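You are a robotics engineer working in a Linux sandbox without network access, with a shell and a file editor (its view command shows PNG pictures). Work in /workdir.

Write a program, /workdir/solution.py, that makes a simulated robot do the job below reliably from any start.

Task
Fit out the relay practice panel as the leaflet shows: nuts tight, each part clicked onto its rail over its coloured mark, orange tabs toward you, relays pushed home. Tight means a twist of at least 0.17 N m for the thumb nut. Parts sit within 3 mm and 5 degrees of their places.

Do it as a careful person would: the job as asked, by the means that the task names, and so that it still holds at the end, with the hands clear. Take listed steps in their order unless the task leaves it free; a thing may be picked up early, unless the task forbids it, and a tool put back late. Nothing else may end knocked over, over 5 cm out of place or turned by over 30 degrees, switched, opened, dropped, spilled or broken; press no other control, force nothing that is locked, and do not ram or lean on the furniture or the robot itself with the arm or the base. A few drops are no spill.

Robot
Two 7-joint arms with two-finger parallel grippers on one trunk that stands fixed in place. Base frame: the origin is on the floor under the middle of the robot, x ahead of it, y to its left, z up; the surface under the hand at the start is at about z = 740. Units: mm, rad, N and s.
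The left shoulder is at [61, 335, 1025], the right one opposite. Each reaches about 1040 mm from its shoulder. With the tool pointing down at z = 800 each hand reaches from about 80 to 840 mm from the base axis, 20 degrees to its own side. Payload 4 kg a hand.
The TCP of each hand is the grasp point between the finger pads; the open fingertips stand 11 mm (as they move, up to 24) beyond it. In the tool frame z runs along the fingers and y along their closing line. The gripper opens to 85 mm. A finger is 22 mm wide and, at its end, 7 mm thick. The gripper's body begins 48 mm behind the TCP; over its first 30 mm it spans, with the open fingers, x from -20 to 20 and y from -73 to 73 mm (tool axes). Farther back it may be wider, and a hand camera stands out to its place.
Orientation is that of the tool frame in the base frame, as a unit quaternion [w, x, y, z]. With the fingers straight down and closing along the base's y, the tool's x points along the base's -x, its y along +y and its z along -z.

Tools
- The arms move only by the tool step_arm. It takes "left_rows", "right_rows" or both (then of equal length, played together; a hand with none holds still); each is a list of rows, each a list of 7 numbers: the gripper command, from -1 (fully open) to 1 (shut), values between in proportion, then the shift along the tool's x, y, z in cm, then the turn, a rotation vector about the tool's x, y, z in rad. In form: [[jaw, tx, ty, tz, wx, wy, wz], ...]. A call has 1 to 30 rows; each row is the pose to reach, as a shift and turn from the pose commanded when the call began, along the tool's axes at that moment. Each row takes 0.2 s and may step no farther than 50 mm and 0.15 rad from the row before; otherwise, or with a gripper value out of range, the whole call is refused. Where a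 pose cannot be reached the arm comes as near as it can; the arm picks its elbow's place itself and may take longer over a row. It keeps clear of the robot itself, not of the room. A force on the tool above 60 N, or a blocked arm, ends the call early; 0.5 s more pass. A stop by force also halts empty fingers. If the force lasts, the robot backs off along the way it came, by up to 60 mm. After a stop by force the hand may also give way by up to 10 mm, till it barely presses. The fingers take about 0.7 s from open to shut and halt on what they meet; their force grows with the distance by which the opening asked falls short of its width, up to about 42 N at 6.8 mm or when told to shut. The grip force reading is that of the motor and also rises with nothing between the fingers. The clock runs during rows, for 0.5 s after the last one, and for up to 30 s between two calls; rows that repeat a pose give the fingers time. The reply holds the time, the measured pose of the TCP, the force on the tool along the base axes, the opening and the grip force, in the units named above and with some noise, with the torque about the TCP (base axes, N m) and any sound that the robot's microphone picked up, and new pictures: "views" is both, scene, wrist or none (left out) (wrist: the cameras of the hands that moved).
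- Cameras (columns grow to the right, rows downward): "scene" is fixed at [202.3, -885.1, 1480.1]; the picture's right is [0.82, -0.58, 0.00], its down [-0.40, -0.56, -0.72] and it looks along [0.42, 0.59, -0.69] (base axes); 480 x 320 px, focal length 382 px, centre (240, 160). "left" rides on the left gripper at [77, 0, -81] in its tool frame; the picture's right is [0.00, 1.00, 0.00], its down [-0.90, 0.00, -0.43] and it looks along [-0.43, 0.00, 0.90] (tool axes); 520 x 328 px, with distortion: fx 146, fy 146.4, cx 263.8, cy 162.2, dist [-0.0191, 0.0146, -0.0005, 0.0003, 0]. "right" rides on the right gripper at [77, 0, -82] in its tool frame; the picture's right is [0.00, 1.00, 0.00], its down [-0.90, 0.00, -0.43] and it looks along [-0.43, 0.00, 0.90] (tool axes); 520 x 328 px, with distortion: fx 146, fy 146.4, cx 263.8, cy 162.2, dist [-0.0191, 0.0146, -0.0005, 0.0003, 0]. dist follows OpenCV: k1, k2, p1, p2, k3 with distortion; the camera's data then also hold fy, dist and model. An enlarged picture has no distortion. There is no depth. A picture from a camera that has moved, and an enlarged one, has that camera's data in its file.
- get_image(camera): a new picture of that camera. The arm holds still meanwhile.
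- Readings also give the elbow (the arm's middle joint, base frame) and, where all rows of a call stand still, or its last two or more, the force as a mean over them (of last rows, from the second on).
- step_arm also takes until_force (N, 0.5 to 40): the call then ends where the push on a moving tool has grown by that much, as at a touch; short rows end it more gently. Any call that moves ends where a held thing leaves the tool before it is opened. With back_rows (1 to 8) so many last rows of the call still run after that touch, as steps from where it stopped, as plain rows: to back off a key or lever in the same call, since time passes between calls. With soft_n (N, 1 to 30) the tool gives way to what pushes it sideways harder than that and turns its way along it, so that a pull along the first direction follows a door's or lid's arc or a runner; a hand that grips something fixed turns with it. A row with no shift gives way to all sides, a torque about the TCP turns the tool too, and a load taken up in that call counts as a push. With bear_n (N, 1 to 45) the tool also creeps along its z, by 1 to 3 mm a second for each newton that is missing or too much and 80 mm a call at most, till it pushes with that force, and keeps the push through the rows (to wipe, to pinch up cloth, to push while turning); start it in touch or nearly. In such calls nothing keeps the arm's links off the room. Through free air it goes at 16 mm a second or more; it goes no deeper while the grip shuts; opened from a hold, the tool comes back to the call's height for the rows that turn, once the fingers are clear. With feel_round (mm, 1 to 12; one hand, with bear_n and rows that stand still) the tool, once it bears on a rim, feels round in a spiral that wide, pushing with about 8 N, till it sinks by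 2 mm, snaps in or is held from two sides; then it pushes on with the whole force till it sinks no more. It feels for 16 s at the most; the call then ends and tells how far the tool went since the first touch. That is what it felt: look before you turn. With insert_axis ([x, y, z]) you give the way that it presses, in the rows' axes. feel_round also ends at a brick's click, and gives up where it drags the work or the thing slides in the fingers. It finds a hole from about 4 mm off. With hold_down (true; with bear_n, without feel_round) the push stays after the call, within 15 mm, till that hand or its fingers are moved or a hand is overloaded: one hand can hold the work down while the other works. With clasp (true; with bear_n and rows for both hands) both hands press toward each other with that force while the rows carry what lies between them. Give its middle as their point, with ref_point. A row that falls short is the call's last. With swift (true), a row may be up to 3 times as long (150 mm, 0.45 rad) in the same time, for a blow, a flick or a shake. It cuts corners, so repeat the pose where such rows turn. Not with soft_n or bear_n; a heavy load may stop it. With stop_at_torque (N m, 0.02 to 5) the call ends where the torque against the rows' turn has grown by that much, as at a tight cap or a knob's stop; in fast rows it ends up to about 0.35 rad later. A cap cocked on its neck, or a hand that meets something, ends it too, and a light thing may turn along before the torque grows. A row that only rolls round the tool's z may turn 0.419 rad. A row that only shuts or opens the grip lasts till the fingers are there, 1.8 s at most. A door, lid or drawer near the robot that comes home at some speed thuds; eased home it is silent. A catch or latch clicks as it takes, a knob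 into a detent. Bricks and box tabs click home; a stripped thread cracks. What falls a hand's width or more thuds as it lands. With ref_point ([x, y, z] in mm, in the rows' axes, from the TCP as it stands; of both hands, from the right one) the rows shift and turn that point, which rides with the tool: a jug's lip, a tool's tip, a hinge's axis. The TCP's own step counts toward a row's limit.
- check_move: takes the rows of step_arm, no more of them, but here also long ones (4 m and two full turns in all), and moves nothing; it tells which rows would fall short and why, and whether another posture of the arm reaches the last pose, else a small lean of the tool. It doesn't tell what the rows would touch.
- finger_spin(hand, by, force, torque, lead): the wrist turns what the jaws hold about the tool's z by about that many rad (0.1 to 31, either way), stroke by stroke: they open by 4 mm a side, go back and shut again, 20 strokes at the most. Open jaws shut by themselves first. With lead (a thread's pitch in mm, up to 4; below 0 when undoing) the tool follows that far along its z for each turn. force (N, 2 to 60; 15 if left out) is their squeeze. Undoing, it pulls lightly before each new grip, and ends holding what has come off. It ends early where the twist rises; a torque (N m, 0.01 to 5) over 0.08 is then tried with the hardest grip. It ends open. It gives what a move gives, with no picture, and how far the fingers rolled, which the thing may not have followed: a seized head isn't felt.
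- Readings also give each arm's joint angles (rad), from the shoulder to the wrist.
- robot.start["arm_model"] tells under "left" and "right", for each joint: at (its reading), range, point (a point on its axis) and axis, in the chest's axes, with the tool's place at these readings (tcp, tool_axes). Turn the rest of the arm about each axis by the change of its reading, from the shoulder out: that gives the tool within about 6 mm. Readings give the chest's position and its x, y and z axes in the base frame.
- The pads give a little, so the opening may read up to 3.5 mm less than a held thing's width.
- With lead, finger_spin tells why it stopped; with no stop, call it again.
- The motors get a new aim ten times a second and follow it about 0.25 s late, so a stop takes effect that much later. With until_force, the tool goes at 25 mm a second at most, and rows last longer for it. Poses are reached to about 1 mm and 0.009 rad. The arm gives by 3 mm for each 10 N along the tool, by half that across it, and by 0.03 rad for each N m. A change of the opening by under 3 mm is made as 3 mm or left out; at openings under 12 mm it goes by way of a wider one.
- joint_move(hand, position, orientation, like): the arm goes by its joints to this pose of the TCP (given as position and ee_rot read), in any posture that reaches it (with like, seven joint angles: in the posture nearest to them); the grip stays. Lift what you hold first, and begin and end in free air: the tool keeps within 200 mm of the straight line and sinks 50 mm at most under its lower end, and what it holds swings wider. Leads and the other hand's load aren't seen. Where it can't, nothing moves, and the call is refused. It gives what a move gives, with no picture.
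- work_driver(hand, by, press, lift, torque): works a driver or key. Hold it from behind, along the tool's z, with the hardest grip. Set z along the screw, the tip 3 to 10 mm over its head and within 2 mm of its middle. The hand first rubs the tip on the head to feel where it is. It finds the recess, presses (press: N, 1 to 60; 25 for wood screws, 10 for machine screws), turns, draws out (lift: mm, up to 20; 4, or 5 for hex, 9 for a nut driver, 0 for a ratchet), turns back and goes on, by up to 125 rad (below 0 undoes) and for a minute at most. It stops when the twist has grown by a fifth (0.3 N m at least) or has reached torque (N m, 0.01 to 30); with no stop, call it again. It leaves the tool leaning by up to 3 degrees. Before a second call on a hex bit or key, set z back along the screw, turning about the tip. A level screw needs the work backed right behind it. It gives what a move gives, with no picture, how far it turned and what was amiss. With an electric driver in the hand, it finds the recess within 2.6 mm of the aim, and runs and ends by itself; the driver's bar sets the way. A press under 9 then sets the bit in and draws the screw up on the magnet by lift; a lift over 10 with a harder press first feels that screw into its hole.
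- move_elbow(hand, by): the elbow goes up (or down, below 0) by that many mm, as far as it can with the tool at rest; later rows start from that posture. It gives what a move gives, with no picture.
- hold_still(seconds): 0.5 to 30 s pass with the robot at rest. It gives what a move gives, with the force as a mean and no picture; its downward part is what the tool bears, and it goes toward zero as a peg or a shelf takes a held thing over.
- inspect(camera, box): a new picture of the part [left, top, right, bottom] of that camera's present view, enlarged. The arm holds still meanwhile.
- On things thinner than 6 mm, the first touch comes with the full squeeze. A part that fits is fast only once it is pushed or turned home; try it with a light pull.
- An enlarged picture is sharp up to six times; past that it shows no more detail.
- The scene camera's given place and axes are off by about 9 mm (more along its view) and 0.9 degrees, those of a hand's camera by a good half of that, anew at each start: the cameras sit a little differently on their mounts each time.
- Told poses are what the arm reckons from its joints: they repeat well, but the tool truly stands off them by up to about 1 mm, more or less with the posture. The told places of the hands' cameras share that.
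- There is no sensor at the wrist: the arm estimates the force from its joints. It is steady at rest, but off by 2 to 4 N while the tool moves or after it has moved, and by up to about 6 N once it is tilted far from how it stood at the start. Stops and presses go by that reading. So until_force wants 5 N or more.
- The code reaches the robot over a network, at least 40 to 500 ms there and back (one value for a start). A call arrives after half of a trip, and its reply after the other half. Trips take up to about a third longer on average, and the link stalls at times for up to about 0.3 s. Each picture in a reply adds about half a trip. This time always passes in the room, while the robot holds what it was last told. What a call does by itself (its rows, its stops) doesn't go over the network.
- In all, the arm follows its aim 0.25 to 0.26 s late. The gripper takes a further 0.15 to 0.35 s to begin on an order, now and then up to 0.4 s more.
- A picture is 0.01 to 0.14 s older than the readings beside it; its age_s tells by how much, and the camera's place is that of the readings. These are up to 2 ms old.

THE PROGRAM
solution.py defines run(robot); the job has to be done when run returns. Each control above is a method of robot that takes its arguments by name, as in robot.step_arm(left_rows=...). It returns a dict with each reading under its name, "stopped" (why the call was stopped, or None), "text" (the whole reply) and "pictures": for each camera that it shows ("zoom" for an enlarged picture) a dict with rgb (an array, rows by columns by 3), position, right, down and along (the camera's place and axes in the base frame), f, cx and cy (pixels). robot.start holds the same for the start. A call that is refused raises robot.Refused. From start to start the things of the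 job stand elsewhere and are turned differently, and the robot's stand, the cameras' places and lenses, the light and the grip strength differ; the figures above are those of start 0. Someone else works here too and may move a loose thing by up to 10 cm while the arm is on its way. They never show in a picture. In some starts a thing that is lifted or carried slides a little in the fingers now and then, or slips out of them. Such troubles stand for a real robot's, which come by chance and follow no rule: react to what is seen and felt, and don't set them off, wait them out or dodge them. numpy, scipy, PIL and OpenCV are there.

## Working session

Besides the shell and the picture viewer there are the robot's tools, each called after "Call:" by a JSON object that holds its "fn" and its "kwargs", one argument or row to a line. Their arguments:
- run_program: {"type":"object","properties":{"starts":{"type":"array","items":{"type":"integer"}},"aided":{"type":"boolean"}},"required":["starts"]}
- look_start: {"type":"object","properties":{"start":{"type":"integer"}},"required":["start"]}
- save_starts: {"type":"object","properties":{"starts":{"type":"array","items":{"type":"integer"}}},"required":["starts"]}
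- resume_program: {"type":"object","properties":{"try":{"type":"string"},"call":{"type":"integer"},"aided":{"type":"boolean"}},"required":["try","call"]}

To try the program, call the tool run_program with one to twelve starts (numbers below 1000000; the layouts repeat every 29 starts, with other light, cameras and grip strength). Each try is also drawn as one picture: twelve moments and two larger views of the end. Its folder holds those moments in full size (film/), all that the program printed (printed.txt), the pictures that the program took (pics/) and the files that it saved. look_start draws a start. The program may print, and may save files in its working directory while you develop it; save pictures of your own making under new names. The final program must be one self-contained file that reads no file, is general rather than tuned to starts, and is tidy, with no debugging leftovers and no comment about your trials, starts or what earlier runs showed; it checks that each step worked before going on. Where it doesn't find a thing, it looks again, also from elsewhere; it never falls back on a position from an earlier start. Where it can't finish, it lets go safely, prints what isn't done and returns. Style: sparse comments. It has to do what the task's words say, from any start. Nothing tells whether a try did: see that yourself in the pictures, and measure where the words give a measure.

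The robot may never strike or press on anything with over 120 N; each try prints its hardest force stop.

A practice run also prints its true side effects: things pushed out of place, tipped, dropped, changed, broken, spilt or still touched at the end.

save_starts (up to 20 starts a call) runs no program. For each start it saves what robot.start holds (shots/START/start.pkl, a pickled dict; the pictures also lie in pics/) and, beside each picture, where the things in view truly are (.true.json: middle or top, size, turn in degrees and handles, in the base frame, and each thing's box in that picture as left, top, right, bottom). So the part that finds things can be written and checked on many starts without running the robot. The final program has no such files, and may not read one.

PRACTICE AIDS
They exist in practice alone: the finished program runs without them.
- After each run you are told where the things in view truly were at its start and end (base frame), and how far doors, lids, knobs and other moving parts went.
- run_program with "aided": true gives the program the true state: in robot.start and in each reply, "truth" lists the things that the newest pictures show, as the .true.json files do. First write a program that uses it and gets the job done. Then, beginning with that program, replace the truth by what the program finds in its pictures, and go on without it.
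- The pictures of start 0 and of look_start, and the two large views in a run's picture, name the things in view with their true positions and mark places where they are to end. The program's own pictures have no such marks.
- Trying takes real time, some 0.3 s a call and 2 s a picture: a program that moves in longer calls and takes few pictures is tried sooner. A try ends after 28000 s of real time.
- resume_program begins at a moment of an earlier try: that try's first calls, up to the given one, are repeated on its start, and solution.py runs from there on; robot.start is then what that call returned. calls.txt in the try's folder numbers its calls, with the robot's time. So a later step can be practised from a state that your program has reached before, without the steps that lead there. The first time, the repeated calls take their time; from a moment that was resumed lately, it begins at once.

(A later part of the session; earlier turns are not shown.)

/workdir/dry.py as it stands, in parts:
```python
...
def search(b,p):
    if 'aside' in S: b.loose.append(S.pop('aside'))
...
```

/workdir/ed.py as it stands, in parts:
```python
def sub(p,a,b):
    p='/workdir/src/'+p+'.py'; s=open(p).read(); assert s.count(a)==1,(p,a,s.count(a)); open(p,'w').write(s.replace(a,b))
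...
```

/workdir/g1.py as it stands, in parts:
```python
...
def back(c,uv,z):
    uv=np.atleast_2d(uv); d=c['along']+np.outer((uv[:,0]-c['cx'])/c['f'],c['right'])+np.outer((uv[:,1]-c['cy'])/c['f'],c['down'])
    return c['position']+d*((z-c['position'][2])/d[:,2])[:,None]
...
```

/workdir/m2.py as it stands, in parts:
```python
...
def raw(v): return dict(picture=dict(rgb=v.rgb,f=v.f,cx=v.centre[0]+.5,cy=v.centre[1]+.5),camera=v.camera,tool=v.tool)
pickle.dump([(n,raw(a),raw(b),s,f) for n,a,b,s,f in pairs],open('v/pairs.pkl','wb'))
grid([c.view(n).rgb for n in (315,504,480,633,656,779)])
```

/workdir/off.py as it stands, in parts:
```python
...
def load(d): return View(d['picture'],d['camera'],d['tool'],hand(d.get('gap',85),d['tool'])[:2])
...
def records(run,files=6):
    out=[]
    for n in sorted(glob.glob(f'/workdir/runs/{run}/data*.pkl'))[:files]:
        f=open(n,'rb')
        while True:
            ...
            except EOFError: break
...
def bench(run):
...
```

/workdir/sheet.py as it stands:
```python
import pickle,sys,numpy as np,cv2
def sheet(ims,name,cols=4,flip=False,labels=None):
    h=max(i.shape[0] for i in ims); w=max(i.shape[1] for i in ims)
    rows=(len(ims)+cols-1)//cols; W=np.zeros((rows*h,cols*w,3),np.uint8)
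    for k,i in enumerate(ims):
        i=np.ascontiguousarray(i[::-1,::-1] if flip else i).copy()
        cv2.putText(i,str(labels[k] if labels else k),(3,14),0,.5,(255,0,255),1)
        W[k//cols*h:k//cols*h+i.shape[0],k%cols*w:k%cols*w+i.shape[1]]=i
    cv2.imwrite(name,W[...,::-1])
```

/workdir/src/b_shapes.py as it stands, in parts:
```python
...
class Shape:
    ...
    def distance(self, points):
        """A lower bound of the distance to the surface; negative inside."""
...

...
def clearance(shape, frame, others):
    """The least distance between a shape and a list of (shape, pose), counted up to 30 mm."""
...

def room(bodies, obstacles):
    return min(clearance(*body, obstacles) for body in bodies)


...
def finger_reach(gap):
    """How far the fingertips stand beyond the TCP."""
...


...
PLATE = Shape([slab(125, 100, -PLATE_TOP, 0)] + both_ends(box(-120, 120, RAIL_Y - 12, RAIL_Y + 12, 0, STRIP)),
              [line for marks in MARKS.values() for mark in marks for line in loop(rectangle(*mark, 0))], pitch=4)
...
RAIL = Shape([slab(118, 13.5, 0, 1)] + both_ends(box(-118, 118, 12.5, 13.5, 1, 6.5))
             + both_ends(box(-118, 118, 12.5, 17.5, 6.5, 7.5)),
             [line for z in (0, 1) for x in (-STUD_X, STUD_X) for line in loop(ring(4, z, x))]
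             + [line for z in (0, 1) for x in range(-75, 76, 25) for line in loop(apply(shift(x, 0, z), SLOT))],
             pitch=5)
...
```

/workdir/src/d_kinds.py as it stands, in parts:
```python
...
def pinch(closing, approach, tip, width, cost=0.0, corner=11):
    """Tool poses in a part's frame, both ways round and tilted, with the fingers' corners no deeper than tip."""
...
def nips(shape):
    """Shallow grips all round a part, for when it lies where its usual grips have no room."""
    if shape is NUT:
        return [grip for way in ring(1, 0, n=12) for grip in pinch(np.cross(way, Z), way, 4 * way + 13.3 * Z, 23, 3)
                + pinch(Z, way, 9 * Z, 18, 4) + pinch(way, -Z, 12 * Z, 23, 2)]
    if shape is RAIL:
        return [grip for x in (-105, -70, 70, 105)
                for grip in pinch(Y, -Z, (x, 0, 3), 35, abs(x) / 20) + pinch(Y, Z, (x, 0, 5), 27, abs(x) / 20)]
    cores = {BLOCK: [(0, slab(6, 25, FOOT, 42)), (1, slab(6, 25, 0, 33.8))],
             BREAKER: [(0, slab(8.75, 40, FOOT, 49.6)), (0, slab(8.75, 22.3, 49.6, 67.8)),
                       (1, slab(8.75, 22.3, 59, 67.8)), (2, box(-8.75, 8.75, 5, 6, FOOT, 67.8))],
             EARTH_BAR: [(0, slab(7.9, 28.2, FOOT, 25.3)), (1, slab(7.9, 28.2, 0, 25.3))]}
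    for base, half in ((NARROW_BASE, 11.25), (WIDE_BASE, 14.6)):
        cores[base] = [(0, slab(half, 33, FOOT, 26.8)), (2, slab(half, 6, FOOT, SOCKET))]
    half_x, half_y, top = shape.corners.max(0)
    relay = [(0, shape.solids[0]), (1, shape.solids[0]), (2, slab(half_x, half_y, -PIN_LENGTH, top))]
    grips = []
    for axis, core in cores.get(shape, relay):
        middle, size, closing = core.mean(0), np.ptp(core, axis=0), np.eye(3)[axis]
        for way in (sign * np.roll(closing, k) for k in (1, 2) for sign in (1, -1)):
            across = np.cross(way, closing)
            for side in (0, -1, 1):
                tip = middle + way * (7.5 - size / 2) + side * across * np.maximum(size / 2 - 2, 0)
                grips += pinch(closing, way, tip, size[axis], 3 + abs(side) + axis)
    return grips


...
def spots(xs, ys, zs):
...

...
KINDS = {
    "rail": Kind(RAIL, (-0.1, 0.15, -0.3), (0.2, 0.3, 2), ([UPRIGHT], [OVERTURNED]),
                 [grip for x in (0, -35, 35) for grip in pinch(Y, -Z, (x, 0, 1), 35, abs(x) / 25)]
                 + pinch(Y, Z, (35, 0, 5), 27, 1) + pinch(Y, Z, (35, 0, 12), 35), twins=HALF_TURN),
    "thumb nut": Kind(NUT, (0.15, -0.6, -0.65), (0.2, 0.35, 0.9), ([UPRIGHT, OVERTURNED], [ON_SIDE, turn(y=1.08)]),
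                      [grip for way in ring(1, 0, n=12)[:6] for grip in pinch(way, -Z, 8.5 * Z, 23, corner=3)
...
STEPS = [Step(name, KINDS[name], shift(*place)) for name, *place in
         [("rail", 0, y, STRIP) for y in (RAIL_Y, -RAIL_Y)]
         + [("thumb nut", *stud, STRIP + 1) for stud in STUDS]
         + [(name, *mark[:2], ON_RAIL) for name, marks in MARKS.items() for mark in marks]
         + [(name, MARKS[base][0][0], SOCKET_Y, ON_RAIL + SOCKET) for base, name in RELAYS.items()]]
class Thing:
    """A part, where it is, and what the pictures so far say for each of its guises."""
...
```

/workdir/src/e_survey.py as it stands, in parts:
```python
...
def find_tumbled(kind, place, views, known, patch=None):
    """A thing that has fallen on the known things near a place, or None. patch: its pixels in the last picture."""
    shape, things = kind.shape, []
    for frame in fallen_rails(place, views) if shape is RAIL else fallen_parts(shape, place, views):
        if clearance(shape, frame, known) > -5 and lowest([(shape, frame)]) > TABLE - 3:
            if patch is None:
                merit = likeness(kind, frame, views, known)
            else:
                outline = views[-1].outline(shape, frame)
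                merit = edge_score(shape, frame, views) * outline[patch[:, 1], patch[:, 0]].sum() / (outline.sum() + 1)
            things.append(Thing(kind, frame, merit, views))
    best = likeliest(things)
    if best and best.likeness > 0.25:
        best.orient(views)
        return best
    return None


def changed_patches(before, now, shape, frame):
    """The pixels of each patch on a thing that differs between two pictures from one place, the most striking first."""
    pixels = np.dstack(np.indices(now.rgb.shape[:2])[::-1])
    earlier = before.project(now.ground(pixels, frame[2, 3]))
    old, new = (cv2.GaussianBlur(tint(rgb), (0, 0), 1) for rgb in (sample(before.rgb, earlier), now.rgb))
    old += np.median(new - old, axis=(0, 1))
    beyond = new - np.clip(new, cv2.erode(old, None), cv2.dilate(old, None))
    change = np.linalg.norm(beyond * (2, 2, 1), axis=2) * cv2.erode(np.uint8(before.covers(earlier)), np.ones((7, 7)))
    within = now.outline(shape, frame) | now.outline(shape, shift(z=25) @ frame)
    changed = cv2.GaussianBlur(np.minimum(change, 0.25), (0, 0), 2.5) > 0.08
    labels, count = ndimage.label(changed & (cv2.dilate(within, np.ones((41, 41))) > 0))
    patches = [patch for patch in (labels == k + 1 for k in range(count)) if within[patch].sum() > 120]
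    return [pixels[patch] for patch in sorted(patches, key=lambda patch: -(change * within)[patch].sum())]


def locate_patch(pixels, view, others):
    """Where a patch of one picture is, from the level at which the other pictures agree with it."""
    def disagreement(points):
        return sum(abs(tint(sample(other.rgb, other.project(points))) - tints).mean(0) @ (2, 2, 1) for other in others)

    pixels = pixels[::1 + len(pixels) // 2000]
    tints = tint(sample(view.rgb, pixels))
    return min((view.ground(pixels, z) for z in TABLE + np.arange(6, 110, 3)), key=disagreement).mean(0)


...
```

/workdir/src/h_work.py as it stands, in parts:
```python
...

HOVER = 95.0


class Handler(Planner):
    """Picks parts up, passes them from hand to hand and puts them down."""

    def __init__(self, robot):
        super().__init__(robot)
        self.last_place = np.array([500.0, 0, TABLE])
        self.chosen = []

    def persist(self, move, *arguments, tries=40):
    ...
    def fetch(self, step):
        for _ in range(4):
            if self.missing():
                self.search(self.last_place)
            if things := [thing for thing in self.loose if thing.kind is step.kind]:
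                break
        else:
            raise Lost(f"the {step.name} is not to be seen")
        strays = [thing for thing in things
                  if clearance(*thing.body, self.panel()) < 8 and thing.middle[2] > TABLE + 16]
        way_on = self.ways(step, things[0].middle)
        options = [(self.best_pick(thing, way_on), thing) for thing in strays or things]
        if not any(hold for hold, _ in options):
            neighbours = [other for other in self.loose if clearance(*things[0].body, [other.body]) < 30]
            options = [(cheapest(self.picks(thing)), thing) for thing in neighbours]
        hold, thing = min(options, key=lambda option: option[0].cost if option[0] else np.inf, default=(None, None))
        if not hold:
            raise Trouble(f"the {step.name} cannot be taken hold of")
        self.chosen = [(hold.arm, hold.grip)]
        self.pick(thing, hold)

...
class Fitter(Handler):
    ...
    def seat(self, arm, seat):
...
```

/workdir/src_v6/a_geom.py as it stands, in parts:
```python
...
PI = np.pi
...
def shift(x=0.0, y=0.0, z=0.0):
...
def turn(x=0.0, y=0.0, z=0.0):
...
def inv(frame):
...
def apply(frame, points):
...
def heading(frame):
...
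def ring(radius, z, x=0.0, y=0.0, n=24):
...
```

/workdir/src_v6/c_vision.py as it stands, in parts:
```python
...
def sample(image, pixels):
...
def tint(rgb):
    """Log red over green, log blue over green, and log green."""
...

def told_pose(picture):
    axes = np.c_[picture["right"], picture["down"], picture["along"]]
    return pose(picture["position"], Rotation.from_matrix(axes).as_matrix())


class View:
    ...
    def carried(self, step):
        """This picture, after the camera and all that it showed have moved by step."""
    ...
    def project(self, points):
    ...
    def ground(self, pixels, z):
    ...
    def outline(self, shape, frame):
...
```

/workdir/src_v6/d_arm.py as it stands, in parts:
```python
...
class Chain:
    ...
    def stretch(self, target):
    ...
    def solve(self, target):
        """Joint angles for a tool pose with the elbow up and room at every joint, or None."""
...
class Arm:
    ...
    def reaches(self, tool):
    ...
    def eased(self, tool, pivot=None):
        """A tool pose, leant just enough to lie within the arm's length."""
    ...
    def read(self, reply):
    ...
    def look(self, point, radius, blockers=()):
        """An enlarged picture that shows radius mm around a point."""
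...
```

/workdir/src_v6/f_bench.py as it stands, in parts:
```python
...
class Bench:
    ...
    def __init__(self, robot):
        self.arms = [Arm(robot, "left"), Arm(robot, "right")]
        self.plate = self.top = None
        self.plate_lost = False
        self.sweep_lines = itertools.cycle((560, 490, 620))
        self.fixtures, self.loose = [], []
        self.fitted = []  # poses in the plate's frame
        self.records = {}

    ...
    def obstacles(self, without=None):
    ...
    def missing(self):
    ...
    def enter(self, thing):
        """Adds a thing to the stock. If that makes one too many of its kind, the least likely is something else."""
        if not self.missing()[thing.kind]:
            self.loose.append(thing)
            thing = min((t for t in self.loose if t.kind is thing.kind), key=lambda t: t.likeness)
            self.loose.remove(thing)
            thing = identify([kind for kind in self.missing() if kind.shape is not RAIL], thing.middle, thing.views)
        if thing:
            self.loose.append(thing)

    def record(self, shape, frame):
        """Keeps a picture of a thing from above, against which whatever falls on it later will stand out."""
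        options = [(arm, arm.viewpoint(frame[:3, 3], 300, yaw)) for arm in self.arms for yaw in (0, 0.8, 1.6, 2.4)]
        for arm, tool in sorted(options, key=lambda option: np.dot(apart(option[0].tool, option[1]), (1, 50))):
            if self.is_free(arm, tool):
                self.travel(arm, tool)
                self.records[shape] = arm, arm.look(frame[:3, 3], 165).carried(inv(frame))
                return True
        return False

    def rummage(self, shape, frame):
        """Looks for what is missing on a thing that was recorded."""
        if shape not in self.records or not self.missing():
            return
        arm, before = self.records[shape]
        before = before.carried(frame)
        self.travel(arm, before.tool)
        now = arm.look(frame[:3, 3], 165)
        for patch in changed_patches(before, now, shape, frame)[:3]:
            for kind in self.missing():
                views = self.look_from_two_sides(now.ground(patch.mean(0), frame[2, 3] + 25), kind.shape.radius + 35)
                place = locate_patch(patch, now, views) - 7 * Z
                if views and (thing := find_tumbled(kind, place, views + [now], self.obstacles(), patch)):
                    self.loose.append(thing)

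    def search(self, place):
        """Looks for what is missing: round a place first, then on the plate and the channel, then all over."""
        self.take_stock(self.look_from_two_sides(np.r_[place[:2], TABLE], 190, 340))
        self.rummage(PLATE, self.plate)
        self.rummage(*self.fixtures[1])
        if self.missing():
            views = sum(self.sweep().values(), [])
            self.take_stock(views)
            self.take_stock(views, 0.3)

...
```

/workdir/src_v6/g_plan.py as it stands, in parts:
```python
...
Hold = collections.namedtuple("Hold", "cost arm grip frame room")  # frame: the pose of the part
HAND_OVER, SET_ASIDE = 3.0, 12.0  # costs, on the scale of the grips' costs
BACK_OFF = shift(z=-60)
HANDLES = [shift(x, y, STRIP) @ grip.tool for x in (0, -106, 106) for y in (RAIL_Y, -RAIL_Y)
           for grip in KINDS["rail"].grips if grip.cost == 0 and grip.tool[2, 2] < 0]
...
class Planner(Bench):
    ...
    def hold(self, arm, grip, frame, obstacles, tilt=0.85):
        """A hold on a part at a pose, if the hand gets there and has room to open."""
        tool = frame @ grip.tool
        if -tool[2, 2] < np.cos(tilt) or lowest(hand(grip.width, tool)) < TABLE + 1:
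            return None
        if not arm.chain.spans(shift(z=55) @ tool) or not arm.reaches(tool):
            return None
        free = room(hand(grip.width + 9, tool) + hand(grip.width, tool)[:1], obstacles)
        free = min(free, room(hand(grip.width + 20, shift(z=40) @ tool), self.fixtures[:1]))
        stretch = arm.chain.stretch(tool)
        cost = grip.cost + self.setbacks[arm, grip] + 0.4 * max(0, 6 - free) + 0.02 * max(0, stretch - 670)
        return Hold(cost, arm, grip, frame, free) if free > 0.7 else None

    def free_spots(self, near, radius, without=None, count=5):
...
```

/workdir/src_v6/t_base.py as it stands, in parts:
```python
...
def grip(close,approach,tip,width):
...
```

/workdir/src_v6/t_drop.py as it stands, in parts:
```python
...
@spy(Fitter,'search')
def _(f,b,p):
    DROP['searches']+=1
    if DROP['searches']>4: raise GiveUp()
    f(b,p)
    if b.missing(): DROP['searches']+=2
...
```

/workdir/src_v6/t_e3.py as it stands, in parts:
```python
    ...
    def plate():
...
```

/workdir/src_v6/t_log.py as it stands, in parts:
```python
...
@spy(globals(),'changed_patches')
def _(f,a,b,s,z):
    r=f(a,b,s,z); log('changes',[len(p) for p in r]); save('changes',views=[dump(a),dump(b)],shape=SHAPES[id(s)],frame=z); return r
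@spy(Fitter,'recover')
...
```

View /workdir/v/seq.png

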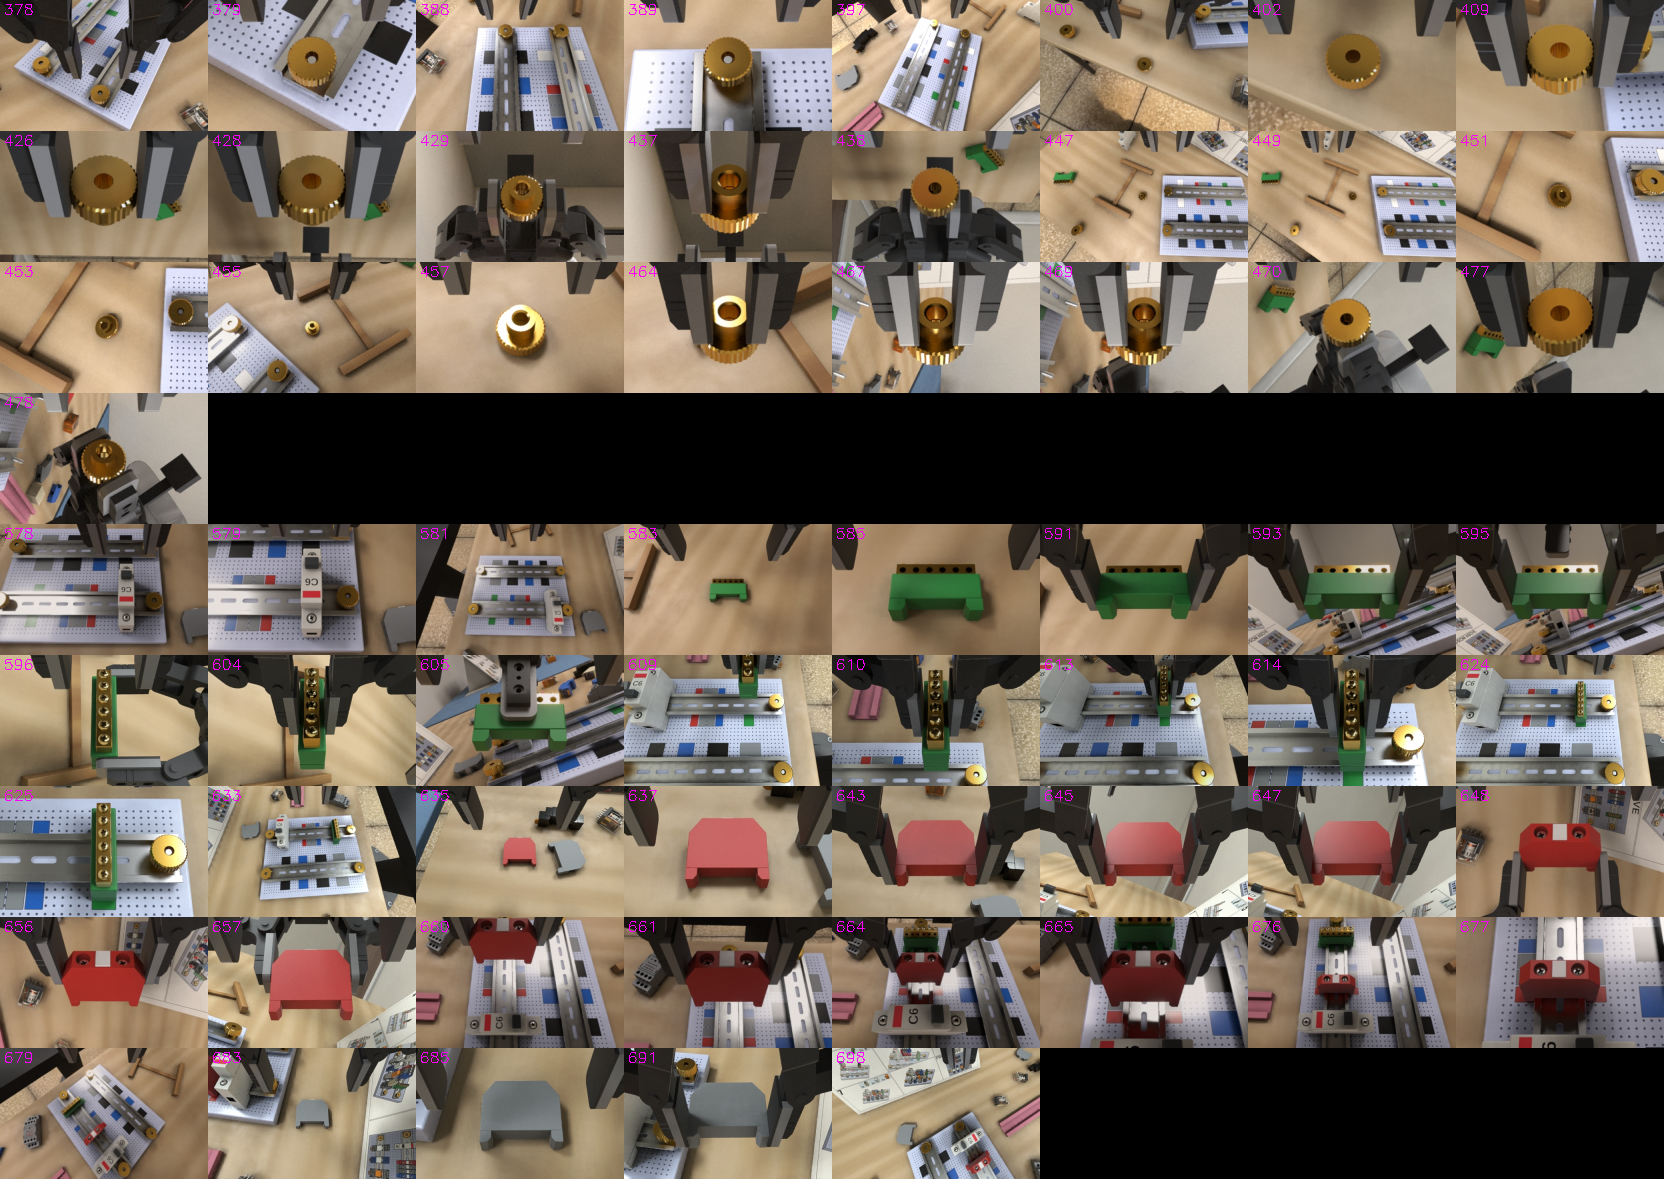

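```bash
cd /workdir && export OMP_NUM_THREADS=1 && sed -n '110,150p' src/b_shapes.py && cat > m3.py <<'E'
from off import *
def area(shape,g):
    p=lambda s: spots(np.arange(-10.5,11),[s*(g.width/2-1.2)],finger_reach(g.width)-np.arange(.5,30))
    return [(shape.distance(apply(g.tool,p(s)))<0) for s in (-1,1)]
seen=set()
for n,k in KINDS.items():
    if k.shape in seen: continue
    seen.add(k.shape)
    for nm,gs in (('grips',k.grips),('nips',nips(k.shape))):
        A=[area(k.shape,g) for g in gs]; a=np.array([min(x.sum(),y.sum()) for x,y in A])
        print(n,nm,len(gs),'zero',(a==0).sum(),'<10',(a<10).sum(),'<20',(a<20).sum(),'median',np.median(a))
        if nm=='grips': print('    ',[ (round(gs[i].width),*a[i:i+7].tolist()) for i in range(0,len(gs),14)])
b=bench('027_start40')
b.fitted=[Thing(s.kind,s.seat) for s in STEPS[:2]]
for st in STEPS[2:6]:
    for arm in b.arms:
        hs=[h for g in st.kind.grips for t in st.kind.twins if (h:=b.hold(arm,g,b.plate@st.seat@t,b.obstacles(),.56))]
        print(arm.name,len(hs),sum(not arm.reaches(arm.eased(shift(z=HOVER)@h.frame@h.grip.tool)) for h in hs))
E
python3 m3.py; cat dry.py
```

```text
def feet(half_x, half_y):
    return both_ends(prism(half_x, [(18.2, FOOT), (18.2, 3), (20.5, 0), (half_y, 0), (half_y, FOOT)]))


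def screws(radius, z, xs, y):
    return [line for x in xs for end in (-y, y) for line in loop(ring(radius, z, x, end, n=8))]


def base_shape(half_x, lines=()):
    grooves = [((-10, y, SOCKET), (10, y, SOCKET)) for y in (-13.1, 13.1)]
    return Shape(feet(half_x, 36.9) + [slab(half_x, 36.9, FOOT, 16.8), slab(half_x, 26, 16.8, 26.8),
                                       slab(half_x, 15, 26.8, SOCKET), box(-5, 5, -43, -36.9, 1.2, 3.6)],
                 grooves + list(lines))


def finger_reach(gap):
    """How far the fingertips stand beyond the TCP."""
    return np.sqrt(57.5 ** 2 - (gap / 2 - 5.7) ** 2) - 33


@functools.lru_cache(None)
def gripper_shape(gap):
    y, z = gap / 2, finger_reach(gap)
    pad = box(-11, 11, y, y + 7.5, z - 38, z)
    finger = prism(11, [(y + 7, z - 16), (y + 12, z - 22), (y + 15, z - 38), (y + 7, z - 38)])
    links = prism(19.6, [(y + 1, z - 38), (y + 15, z - 36), (y + 31.5, z - 47), (62 + y * 0.28, -60),
                         (68, -72 - gap / 4), (7, -95), (5, -72)])
    return Shape(both_ends(pad) + both_ends(finger) + both_ends(links), pitch=4)


def hand(gap, tool):
    return [(gripper_shape(round(gap)), tool), (PALM, tool), (WRIST, tool)]


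PALM = Shape([slab(38, 43, -145, -64)], pitch=5)
WRIST = Shape([np.vstack([box(55, 100, -22, 22, -115, -70), box(30, 31, -12, 12, -135, -110)]),
               box(-62, 80, -46, 46, -180, -140), box(-62, -38, -20, 20, -140, -90), slab(46, 46, -350, -180)], pitch=6)

TABLE = 740.0
FOOT = 7.7
rail grips 70 zero 8 <10 12 <20 48 median 14.0
     [(35, 0, 23, 23, 14, 14, 14, 14), (35, 0, 23, 23, 14, 14, 14, 14), (35, 0, 23, 23, 14, 14, 14, 14), (27, 22, 20, 20, 11, 11, 11, 11), (35, 0, 22, 22, 12, 12, 8, 8)]
rail nips 112 zero 8 <10 40 <20 88 median 11.0
thumb nut grips 176 zero 0 <10 0 <20 24 median 40.0
     [(23, 84, 82, 82, 80, 80, 82, 82), (14, 40, 30, 30, 22, 22, 17, 17), (23, 84, 82, 82, 80, 80, 82, 82), (14, 40, 30, 30, 22, 22, 17, 17), (23, 84, 82, 82, 80, 80, 82, 82), (14, 40, 30, 30, 22, 22, 17, 17), (23, 84, 82, 82, 80, 80, 82, 82), (14, 40, 30, 30, 22, 22, 17, 17), (23, 84, 82, 82, 80, 80, 82, 82), (14, 40, 30, 30, 22, 22, 17, 17), (23, 84, 82, 82, 80, 80, 82, 82), (14, 40, 30, 30, 22, 22, 17, 17), (14, 40, 38, 40, 38, 40, 38, 40)]
thumb nut nips 504 zero 48 <10 144 <20 240 median 31.0
circuit breaker grips 56 zero 0 <10 0 <20 0 median 216.5
     [(18, 572, 523, 523, 513, 513, 484, 484), (45, 270, 216, 216, 170, 170, 110, 110), (45, 240, 175, 217, 118, 212, 59, 218), (45, 240, 217, 175, 212, 118, 218, 59)]
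circuit breaker nips 672 zero 24 <10 28 <20 56 median 99.5
earth bar grips 84 zero 28 <10 28 <20 28 median 138.0
     [(16, 264, 218, 218, 176, 176, 151, 151), (56, 192, 155, 155, 114, 114, 63, 63), (56, 286, 240, 242, 188, 193, 131, 138), (56, 286, 242, 240, 193, 188, 138, 131), (30, 0, 0, 0, 0, 0, 0, 0), (30, 0, 0, 0, 0, 0, 0, 0)]
earth bar nips 336 zero 24 <10 24 <20 56 median 65.0
red block grips 126 zero 0 <10 4 <20 4 median 129.0
     [(50, 130, 92, 134, 47, 127, 9, 113), (50, 130, 134, 92, 127, 47, 113, 9), (50, 180, 148, 129, 117, 75, 100, 36), (50, 180, 129, 148, 75, 117, 36, 100), (38, 220, 165, 165, 118, 118, 100, 100), (38, 220, 165, 165, 118, 118, 100, 100), (12, 217, 169, 218, 117, 228, 71, 224), (12, 217, 218, 169, 228, 117, 224, 71), (12, 264, 218, 218, 176, 176, 188, 188)]
red block nips 336 zero 20 <10 32 <20 48 median 67.0
narrow black base grips 98 zero 0 <10 0 <20 4 median 218.0
     [(22, 352, 297, 297, 259, 259, 233, 233), (52, 176, 126, 126, 76, 76, 48, 48), (22, 264, 218, 218, 176, 176, 194, 194), (52, 119, 85, 141, 43, 171, 10, 224), (52, 119, 141, 85, 171, 43, 224, 10), (21, 374, 330, 330, 289, 289, 234, 234), (21, 374, 330, 330, 289, 289, 234, 234)]
narrow black base nips 336 zero 12 <10 20 <20 28 median 109.0
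wide black base grips 98 zero 0 <10 0 <20 4 median 225.0
     [(29, 352, 297, 297, 259, 259, 233, 233), (52, 176, 126, 126, 82, 82, 64, 64), (29, 264, 218, 218, 176, 176, 194, 194), (52, 147, 101, 179, 50, 225, 10, 304), (52, 147, 179, 101, 225, 50, 304, 10), (21, 462, 407, 407, 356, 356, 295, 295), (21, 462, 407, 407, 356, 356, 295, 295)]
wide black base nips 336 zero 12 <10 20 <20 28 median 109.0
clear relay grips 126 zero 28 <10 28 <20 28 median 172.0
     [(26, 320, 275, 275, 214, 214, 148, 148), (21, 352, 302, 302, 248, 248, 188, 188), (26, 240, 194, 194, 141, 141, 88, 88), (26, 225, 217, 172, 219, 115, 232, 56), (26, 225, 172, 217, 115, 219, 56, 232), (21, 225, 172, 217, 114, 217, 55, 230), (21, 225, 217, 172, 217, 114, 230, 55), (42, 0, 0, 0, 0, 0, 0, 0), (42, 0, 0, 0, 0, 0, 0, 0)]
clear relay nips 504 zero 200 <10 200 <20 232 median 52.0
amber relay grips 126 zero 28 <10 28 <20 28 median 176.0
     [(27, 352, 279, 279, 218, 218, 153, 153), (21, 352, 302, 302, 249, 249, 191, 191), (27, 264, 197, 197, 143, 143, 90, 90), (27, 240, 221, 176, 224, 118, 238, 58), (27, 240, 176, 221, 118, 224, 58, 238), (21, 225, 172, 218, 116, 221, 58, 235), (21, 225, 218, 172, 221, 116, 235, 58), (42, 0, 0, 0, 0, 0, 0, 0), (42, 0, 0, 0, 0, 0, 0, 0)]
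amber relay nips 504 zero 200 <10 200 <20 232 median 52.0
timer grips 126 zero 28 <10 28 <20 28 median 198.0
     [(28, 572, 462, 462, 370, 370, 272, 272), (21, 572, 517, 517, 435, 435, 345, 345), (28, 264, 198, 198, 144, 144, 92, 92), (28, 240, 222, 176, 226, 118, 240, 58), (28, 240, 176, 222, 118, 226, 58, 240), (21, 240, 179, 225, 119, 228, 58, 242), (21, 240, 225, 179, 228, 119, 242, 58), (57, 0, 0, 0, 0, 0, 0, 0), (57, 0, 0, 0, 0, 0, 0, 0)]
timer nips 504 zero 200 <10 200 <20 232 median 52.0
left 80 0
right 72 0
left 80 0
right 80 0
left 16 0
right 16 0
left 8 0
right 64 0
exec(open('off.py').read())
import os,traceback
short=lambda k:''.join(w[:2] for w in NAME[k].split())
OUT=[]; S=dict(rows=0)
def call(a,c,**k):
    r=dict(stopped=None,text='snap'); a.clicked=True
    if c=='step_arm':
        last=a.aim
        for row in k[a.name+'_rows']:
            p=a.aim@nudge(np.array(row[1:])*(10,10,10,1,1,1)); d=apart(last,p); last=p; S['rows']+=1
            if d[0]>50 or d[1]>.15: OUT.append('STEP!')
        a.tool=p
        if k.get('until_force')==6: a.tool=shift(z=9)@p; r['stopped']='touch'
        j=a.chain.solve(a.tool); a.joints=a.joints if j is None else j
        a.gap=a.asked or S['w']
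    if c=='finger_spin': r['stopped']='rose to the torque'
    return r
Arm.call=call; Arm.look=lambda *a,**k:None; Arm.swing=lambda a,t:None
fit=lambda s,g,*a,**k:(g,.7); fit_in_hand=lambda s,g,v:(g,.7); track_plate=lambda s,v,g:g; is_gone=lambda *a:False; Thing.orient=lambda *a:False
t_=Fitter.take
def take(b,a,t,g): S['w']=g.width; t_(b,a,t,g)
Fitter.take=take
p_=Fitter.pick
def pick(b,t,h): OUT.append('%s:%s%.0f'%(short(t.kind),h.arm.name[0],h.cost)); p_(b,t,h)
Fitter.pick=pick
s_=Fitter.stroke
def stroke(b,path):
    S['w']=35; x=s_(b,path); obs=b.fixtures+[t.body for t in b.loose]; OUT.append('[slide %d/%d room %.0f]'%(len(x[2]),len(path),min(clearance(PLATE,p,obs) for p in path))); return x
Fitter.stroke=stroke
l_=Fitter.lay_down
def lay(b,a,w):
    h=l_(b,a,w); OUT.append('ASIDE')
    if h: S['aside']=Thing(a.load.kind,h.frame)
    return h
Fitter.lay_down=lay
def search(b,p):
    if 'aside' in S: b.loose.append(S.pop('aside'))
Fitter.search=search
Arm.look=lambda a,*r,**k:type('V',(),dict(tool=a.tool,carried=lambda s,x:s))(); edge_score=lambda *a:.7
m_=Arm.move
def move(a,rows):
    if a.load:
        d=min(r[0,3] for r in rows)-S['front']
        if d<30 and d<min(a.aim[0,3],rows[-1][0,3])-S['front']-8: OUT.append('{edge %.0f}'%d)
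    return m_(a,rows)
Arm.move=move
def ti(s,*a): OUT.append('<%s %s>'%(a[0],[x.name for x in traceback.extract_stack()[-4:-1]])); Exception.__init__(s,*a)
Trouble.__init__=ti
for r in sys.argv[1:]:
    b=bench(os.path.basename(r)); OUT.clear(); t0=time.time(); S['rows']=0; S['front']=MAP[b.top][:,0].min()
    try:
        for st in STEPS:
            if any(t.kind is st.kind for t in b.loose): b.fit_part(st)
            else: b.fitted.append(Thing(st.kind,st.seat))
        b.turn_to_face(); b.clear_hands()
    except Trouble: OUT.append('FAILED')
    print(r[9:],'%.0fs %d rows'%(time.time()-t0,S['rows']),' '.join(k for k,_ in itertools.groupby(OUT))[:600],flush=True)
```

```bash
cd /workdir && export OMP_NUM_THREADS=1 && cat > m4.py <<'E'
from off import *
b=bench('027_start40'); P=b.plate; print(P[:3,3],np.degrees(heading(P)))
b.fitted=[Thing(s.kind,s.seat) for s in STEPS[:4]]
rng=np.random.default_rng(0); st=STEPS[4]; n=0
for i in range(60):
    b.plate=P@shift(*rng.uniform(-8,8,2))@turn(z=rng.uniform(-.05,.05))
    for arm in b.arms:
        for g in st.kind.grips[:3]:
          for t in np.arange(12)*PI/6+rng.uniform():
            if h:=b.hold(arm,g,b.plate@st.seat@turn(z=t),b.obstacles(),.56):
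                n+=1; T=h.frame@g.tool; H=arm.eased(shift(z=HOVER)@T)
                if not arm.reaches(H): print(arm.name,T[:3,3],arm.chain.solve(T),arm.chain.stretch(H),h.cost)
print(n)
E
python3 m4.py | tail -20
```

```text
[598.62  -7.49 760.17] -10.36744158116467
126
```

```bash
cd /workdir && export OMP_NUM_THREADS=1 && python3 - <<'E'
from ed import *
sub('d_kinds', '''        return [grip for way in ring(1, 0, n=12) for grip in pinch(np.cross(way, Z), way, 4 * way + 13.3 * Z, 23, 3)
                + pinch(Z, way, 9 * Z, 18, 4) + pinch(way, -Z, 12 * Z, 23, 2)]
''', '''        across_head = [grip for closing in ring(1, 0, n=12)[:6]
                       for way in (Z, -Z, np.cross(closing, Z), np.cross(Z, closing))
                       for grip in pinch(closing, way, 13.2 * Z + 4.5 * way, 23, 2, corner=3)]
        return across_head + [grip for way in (X, -X, Y, -Y) for grip in pinch(Z, way, 9 * Z, 18, 3, corner=3)]
''')
sub('d_kinds', '''                grips += pinch(closing, way, tip, size[axis], 3 + abs(side) + axis)
    return grips
''', '''                grips += [grip for grip in pinch(closing, way, tip, size[axis], 3 + abs(side) + axis)
                          if (abs(apply(grip.tool, pad) - middle) < size / 2).all(1).sum() > 15]
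    return grips
''')
sub('d_kinds', '''np.eye(3)[axis]
        for way in''', '''np.eye(3)[axis]
        pad = spots(np.arange(-10.5, 11), [0], finger_reach(size[axis]) - np.arange(0.5, 20))
        for way in''')
sub('b_shapes', '''def room(bodies, obstacles):''', '''def clashes(shape, frame, others):
    """Whether a shape cuts into one of the others, or takes the very place of one about as large."""
    return clearance(shape, frame, others) < -5 or any(
        np.linalg.norm(apply(frame, shape.middle) - apply(other_frame, other.middle)) < 8
        for other, other_frame in others if 0.8 < other.radius / shape.radius < 1.25)


def room(bodies, obstacles):''')
sub('e_survey', "if clearance(shape, frame, known) > -5 and lowest", "if not clashes(shape, frame, known) and lowest")
sub('e_survey', '''def changed_patches(before, now, shape, frame):
    """The pixels of each patch on a thing that differs between two pictures from one place, the most striking first."""
    pixels = np.dstack(np.indices(now.rgb.shape[:2])[::-1])
    earlier = before.project(now.ground(pixels, frame[2, 3]))
    old, new = (cv2.GaussianBlur(tint(rgb), (0, 0), 1) for rgb in (sample(before.rgb, earlier), now.rgb))
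    old += np.median(new - old, axis=(0, 1))
''', '''def changed_patches(before, now, shape, frame, added=()):
    """The pixels of each patch on a thing that differs between two pictures from one place, the most striking first."""
    pixels = np.dstack(np.indices(now.rgb.shape[:2])[::-1])
    earlier = before.project(now.ground(pixels, frame[2, 3]))
    old, new = (cv2.GaussianBlur(tint(rgb), (0, 0), 1) for rgb in exposed_alike(sample(before.rgb, earlier), now.rgb))
''')
sub('e_survey', '''    within = now.outline(shape, frame) | now''', '''    for body in added:
        change *= cv2.dilate(now.outline(*body), np.ones((9, 9))) == 0
    within = now.outline(shape, frame) | now''')
sub('c_vision', '''def told_pose(picture):''', '''def exposed_alike(old, new):
    """Two pictures of one scene, brought to the same brightness and clipped at the same level."""
    gain = np.median(((new + 1.0) / (old + 1.0))[(np.maximum(old, new) < 245).all(2)], axis=0)
    return [np.minimum(rgb, 250 * np.minimum(gain, 1)) for rgb in (old * gain, new)]


def told_pose(picture):''')
sub('f_bench', '''        """Adds a thing to the stock. If that makes one too many of its kind, the least likely is something else."""
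''', '''        """Adds a thing to the stock. If that makes one too many of its kind, the least likely is something else."""
        rivals = [other for other in self.loose if clashes(*thing.body, [other.body])]
        if any(other.likeness >= thing.likeness or other.shape is RAIL for other in rivals):
            return
        self.loose = [other for other in self.loose if other not in rivals]
''')
sub('f_bench', "self.records = {}", "self.records = collections.defaultdict(list)")
sub('f_bench', '''                self.records[shape] = arm, arm.look(frame[:3, 3], 165).carried(inv(frame))
''', '''                view = arm.look(frame[:3, 3], 165).carried(inv(frame))
                self.records[shape] = [(arm, view, len(self.fitted))] + self.records[shape][:3]
''')
sub('f_bench', '''    def rummage(self, shape, frame):
        """Looks for what is missing on a thing that was recorded."""
        if shape not in self.records or not self.missing():
            return
        arm, before = self.records[shape]
''', '''    def rummage(self, shape, frame, age=0):
        """Looks for what is missing on a thing that was recorded. age: how many records to go back."""
        if not self.records[shape] or not self.missing():
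            return
        arm, before, fitted = self.records[shape][age % len(self.records[shape])]
        added = [(thing.shape, self.plate @ thing.frame) for thing in self.fitted[fitted:]]
''')
sub('f_bench', "changed_patches(before, now, shape, frame)[:3]", "changed_patches(before, now, shape, frame, added)[:3]")
sub('f_bench', "    def search(self, place):", "    def search(self, place, attempt):")
sub('f_bench', "self.rummage(PLATE, self.plate)", "self.rummage(PLATE, self.plate, attempt)")
sub('h_work', '''        for _ in range(4):
            if self.missing():
                self.search(self.last_place)''', '''        for attempt in range(5):
            if self.missing():
                self.search(self.last_place, attempt)''')
sub('h_work', '''HOVER = 95.0


class Handler''', '''class Handler''')
sub('g_plan', "BACK_OFF = shift(z=-60)\n", "HOVER = 95.0\nBACK_OFF = shift(z=-60)\n")
sub('g_plan', '''        return Hold(cost, arm, grip, frame, free) if free > 0.7 else None
''', '''        if free > 0.7 and arm.reaches(arm.eased(shift(z=HOVER) @ tool)):
            return Hold(cost, arm, grip, frame, free)
        return None
''')
sub('t_log', "def _(f,a,b,s,z):\n    r=f(a,b,s,z)", "def _(f,a,b,s,z,*k):\n    r=f(a,b,s,z,*k)")
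sub('t_drop', "def _(f,b,p):", "def _(f,b,*p):")
sub('t_drop', "    f(b,p)", "    f(b,*p)")
E
sed -i 's/def search(b,p):/def search(b,*p):/' dry.py
cat > m5.py <<'E'
from off import *
new=changed_patches
src=open('src_v6/e_survey.py').read(); exec(src[src.index('def changed_patches'):src.index('def locate_patch')]); old=changed_patches
ims=[];lab=[]
for n,a,b,s,f in pickle.load(open('v/pairs.pkl','rb')):
    a,b=load(a),load(b); r=[g(a,b,globals()[s],f) for g in (old,new)]
    print(n,s,*[[len(p) for p in x] for x in r])
    im=b.rgb.copy()
    for k,p in enumerate(r[1]):
        m=np.zeros(im.shape[:2],np.uint8); m[p[:,1],p[:,0]]=1; cv2.drawContours(im,cv2.findContours(m,0,1)[0],-1,(0,255,0) if k==0 else (255,0,255),2)
    ims.append(cv2.resize(im,None,fx=.55,fy=.55,interpolation=cv2.INTER_AREA)); lab.append(n[-12:])
sheet(ims,'v/a.png',cols=6,labels=lab)
E
python3 m5.py
```

```text
60:315-343 PLATE [2755, 1045, 724, 540, 315, 257, 146] [1627]
60:315-384 PLATE [1656] [1595]
60:315-408 PLATE [3230, 642, 528, 316, 215, 185] [1566]
60:315-454 PLATE [2595] [1652]
60:315-480 PLATE [1558, 440, 2554, 286, 2581] [1477]
60:315-504 PLATE [7305, 3526, 3007, 247] [1983]
60:633-656 PLATE [2521, 910, 989, 592, 180] []
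60:633-779 PLATE [372] []
60:633-860 PLATE [] []
60:633-958 PLATE [] []
60:633-1300 PLATE [1242, 126] [1240]
60:633-1325 PLATE [1207, 5643, 5078, 2437, 545, 258] [1195]
024_start36:156 CHANNEL [] []
024_start36:1137 PLATE [11338, 1349, 4895, 8652, 4042, 202, 215, 215, 156] [11321, 1346, 4826, 8654, 4034, 202, 215, 210, 164]
024_start37:1143 PLATE [399, 187, 127] [396, 187, 121]
024_start37:1158 CHANNEL [] []
024_start37:1211 PLATE [1975] []
024_start37:1219 CHANNEL [] []
024_start37:1272 PLATE [] []
024_start37:1276 CHANNEL [] []
024_start37:1329 PLATE [] []
024_start37:1332 CHANNEL [] []
024_start37:1386 PLATE [128] []
024_start37:1393 CHANNEL [] []
024_start49:576 PLATE [] []
024_start49:579 CHANNEL [] []
024_start49:630 PLATE [] []
024_start49:633 CHANNEL [] []
024_start49:690 PLATE [] []
024_start49:693 CHANNEL [] []
024_start49:744 PLATE [] []
024_start49:747 CHANNEL [] []
027_start52:627 PLATE [3269] [3259]
027_start55:769 PLATE [] []
027_start55:772 CHANNEL [] []
```

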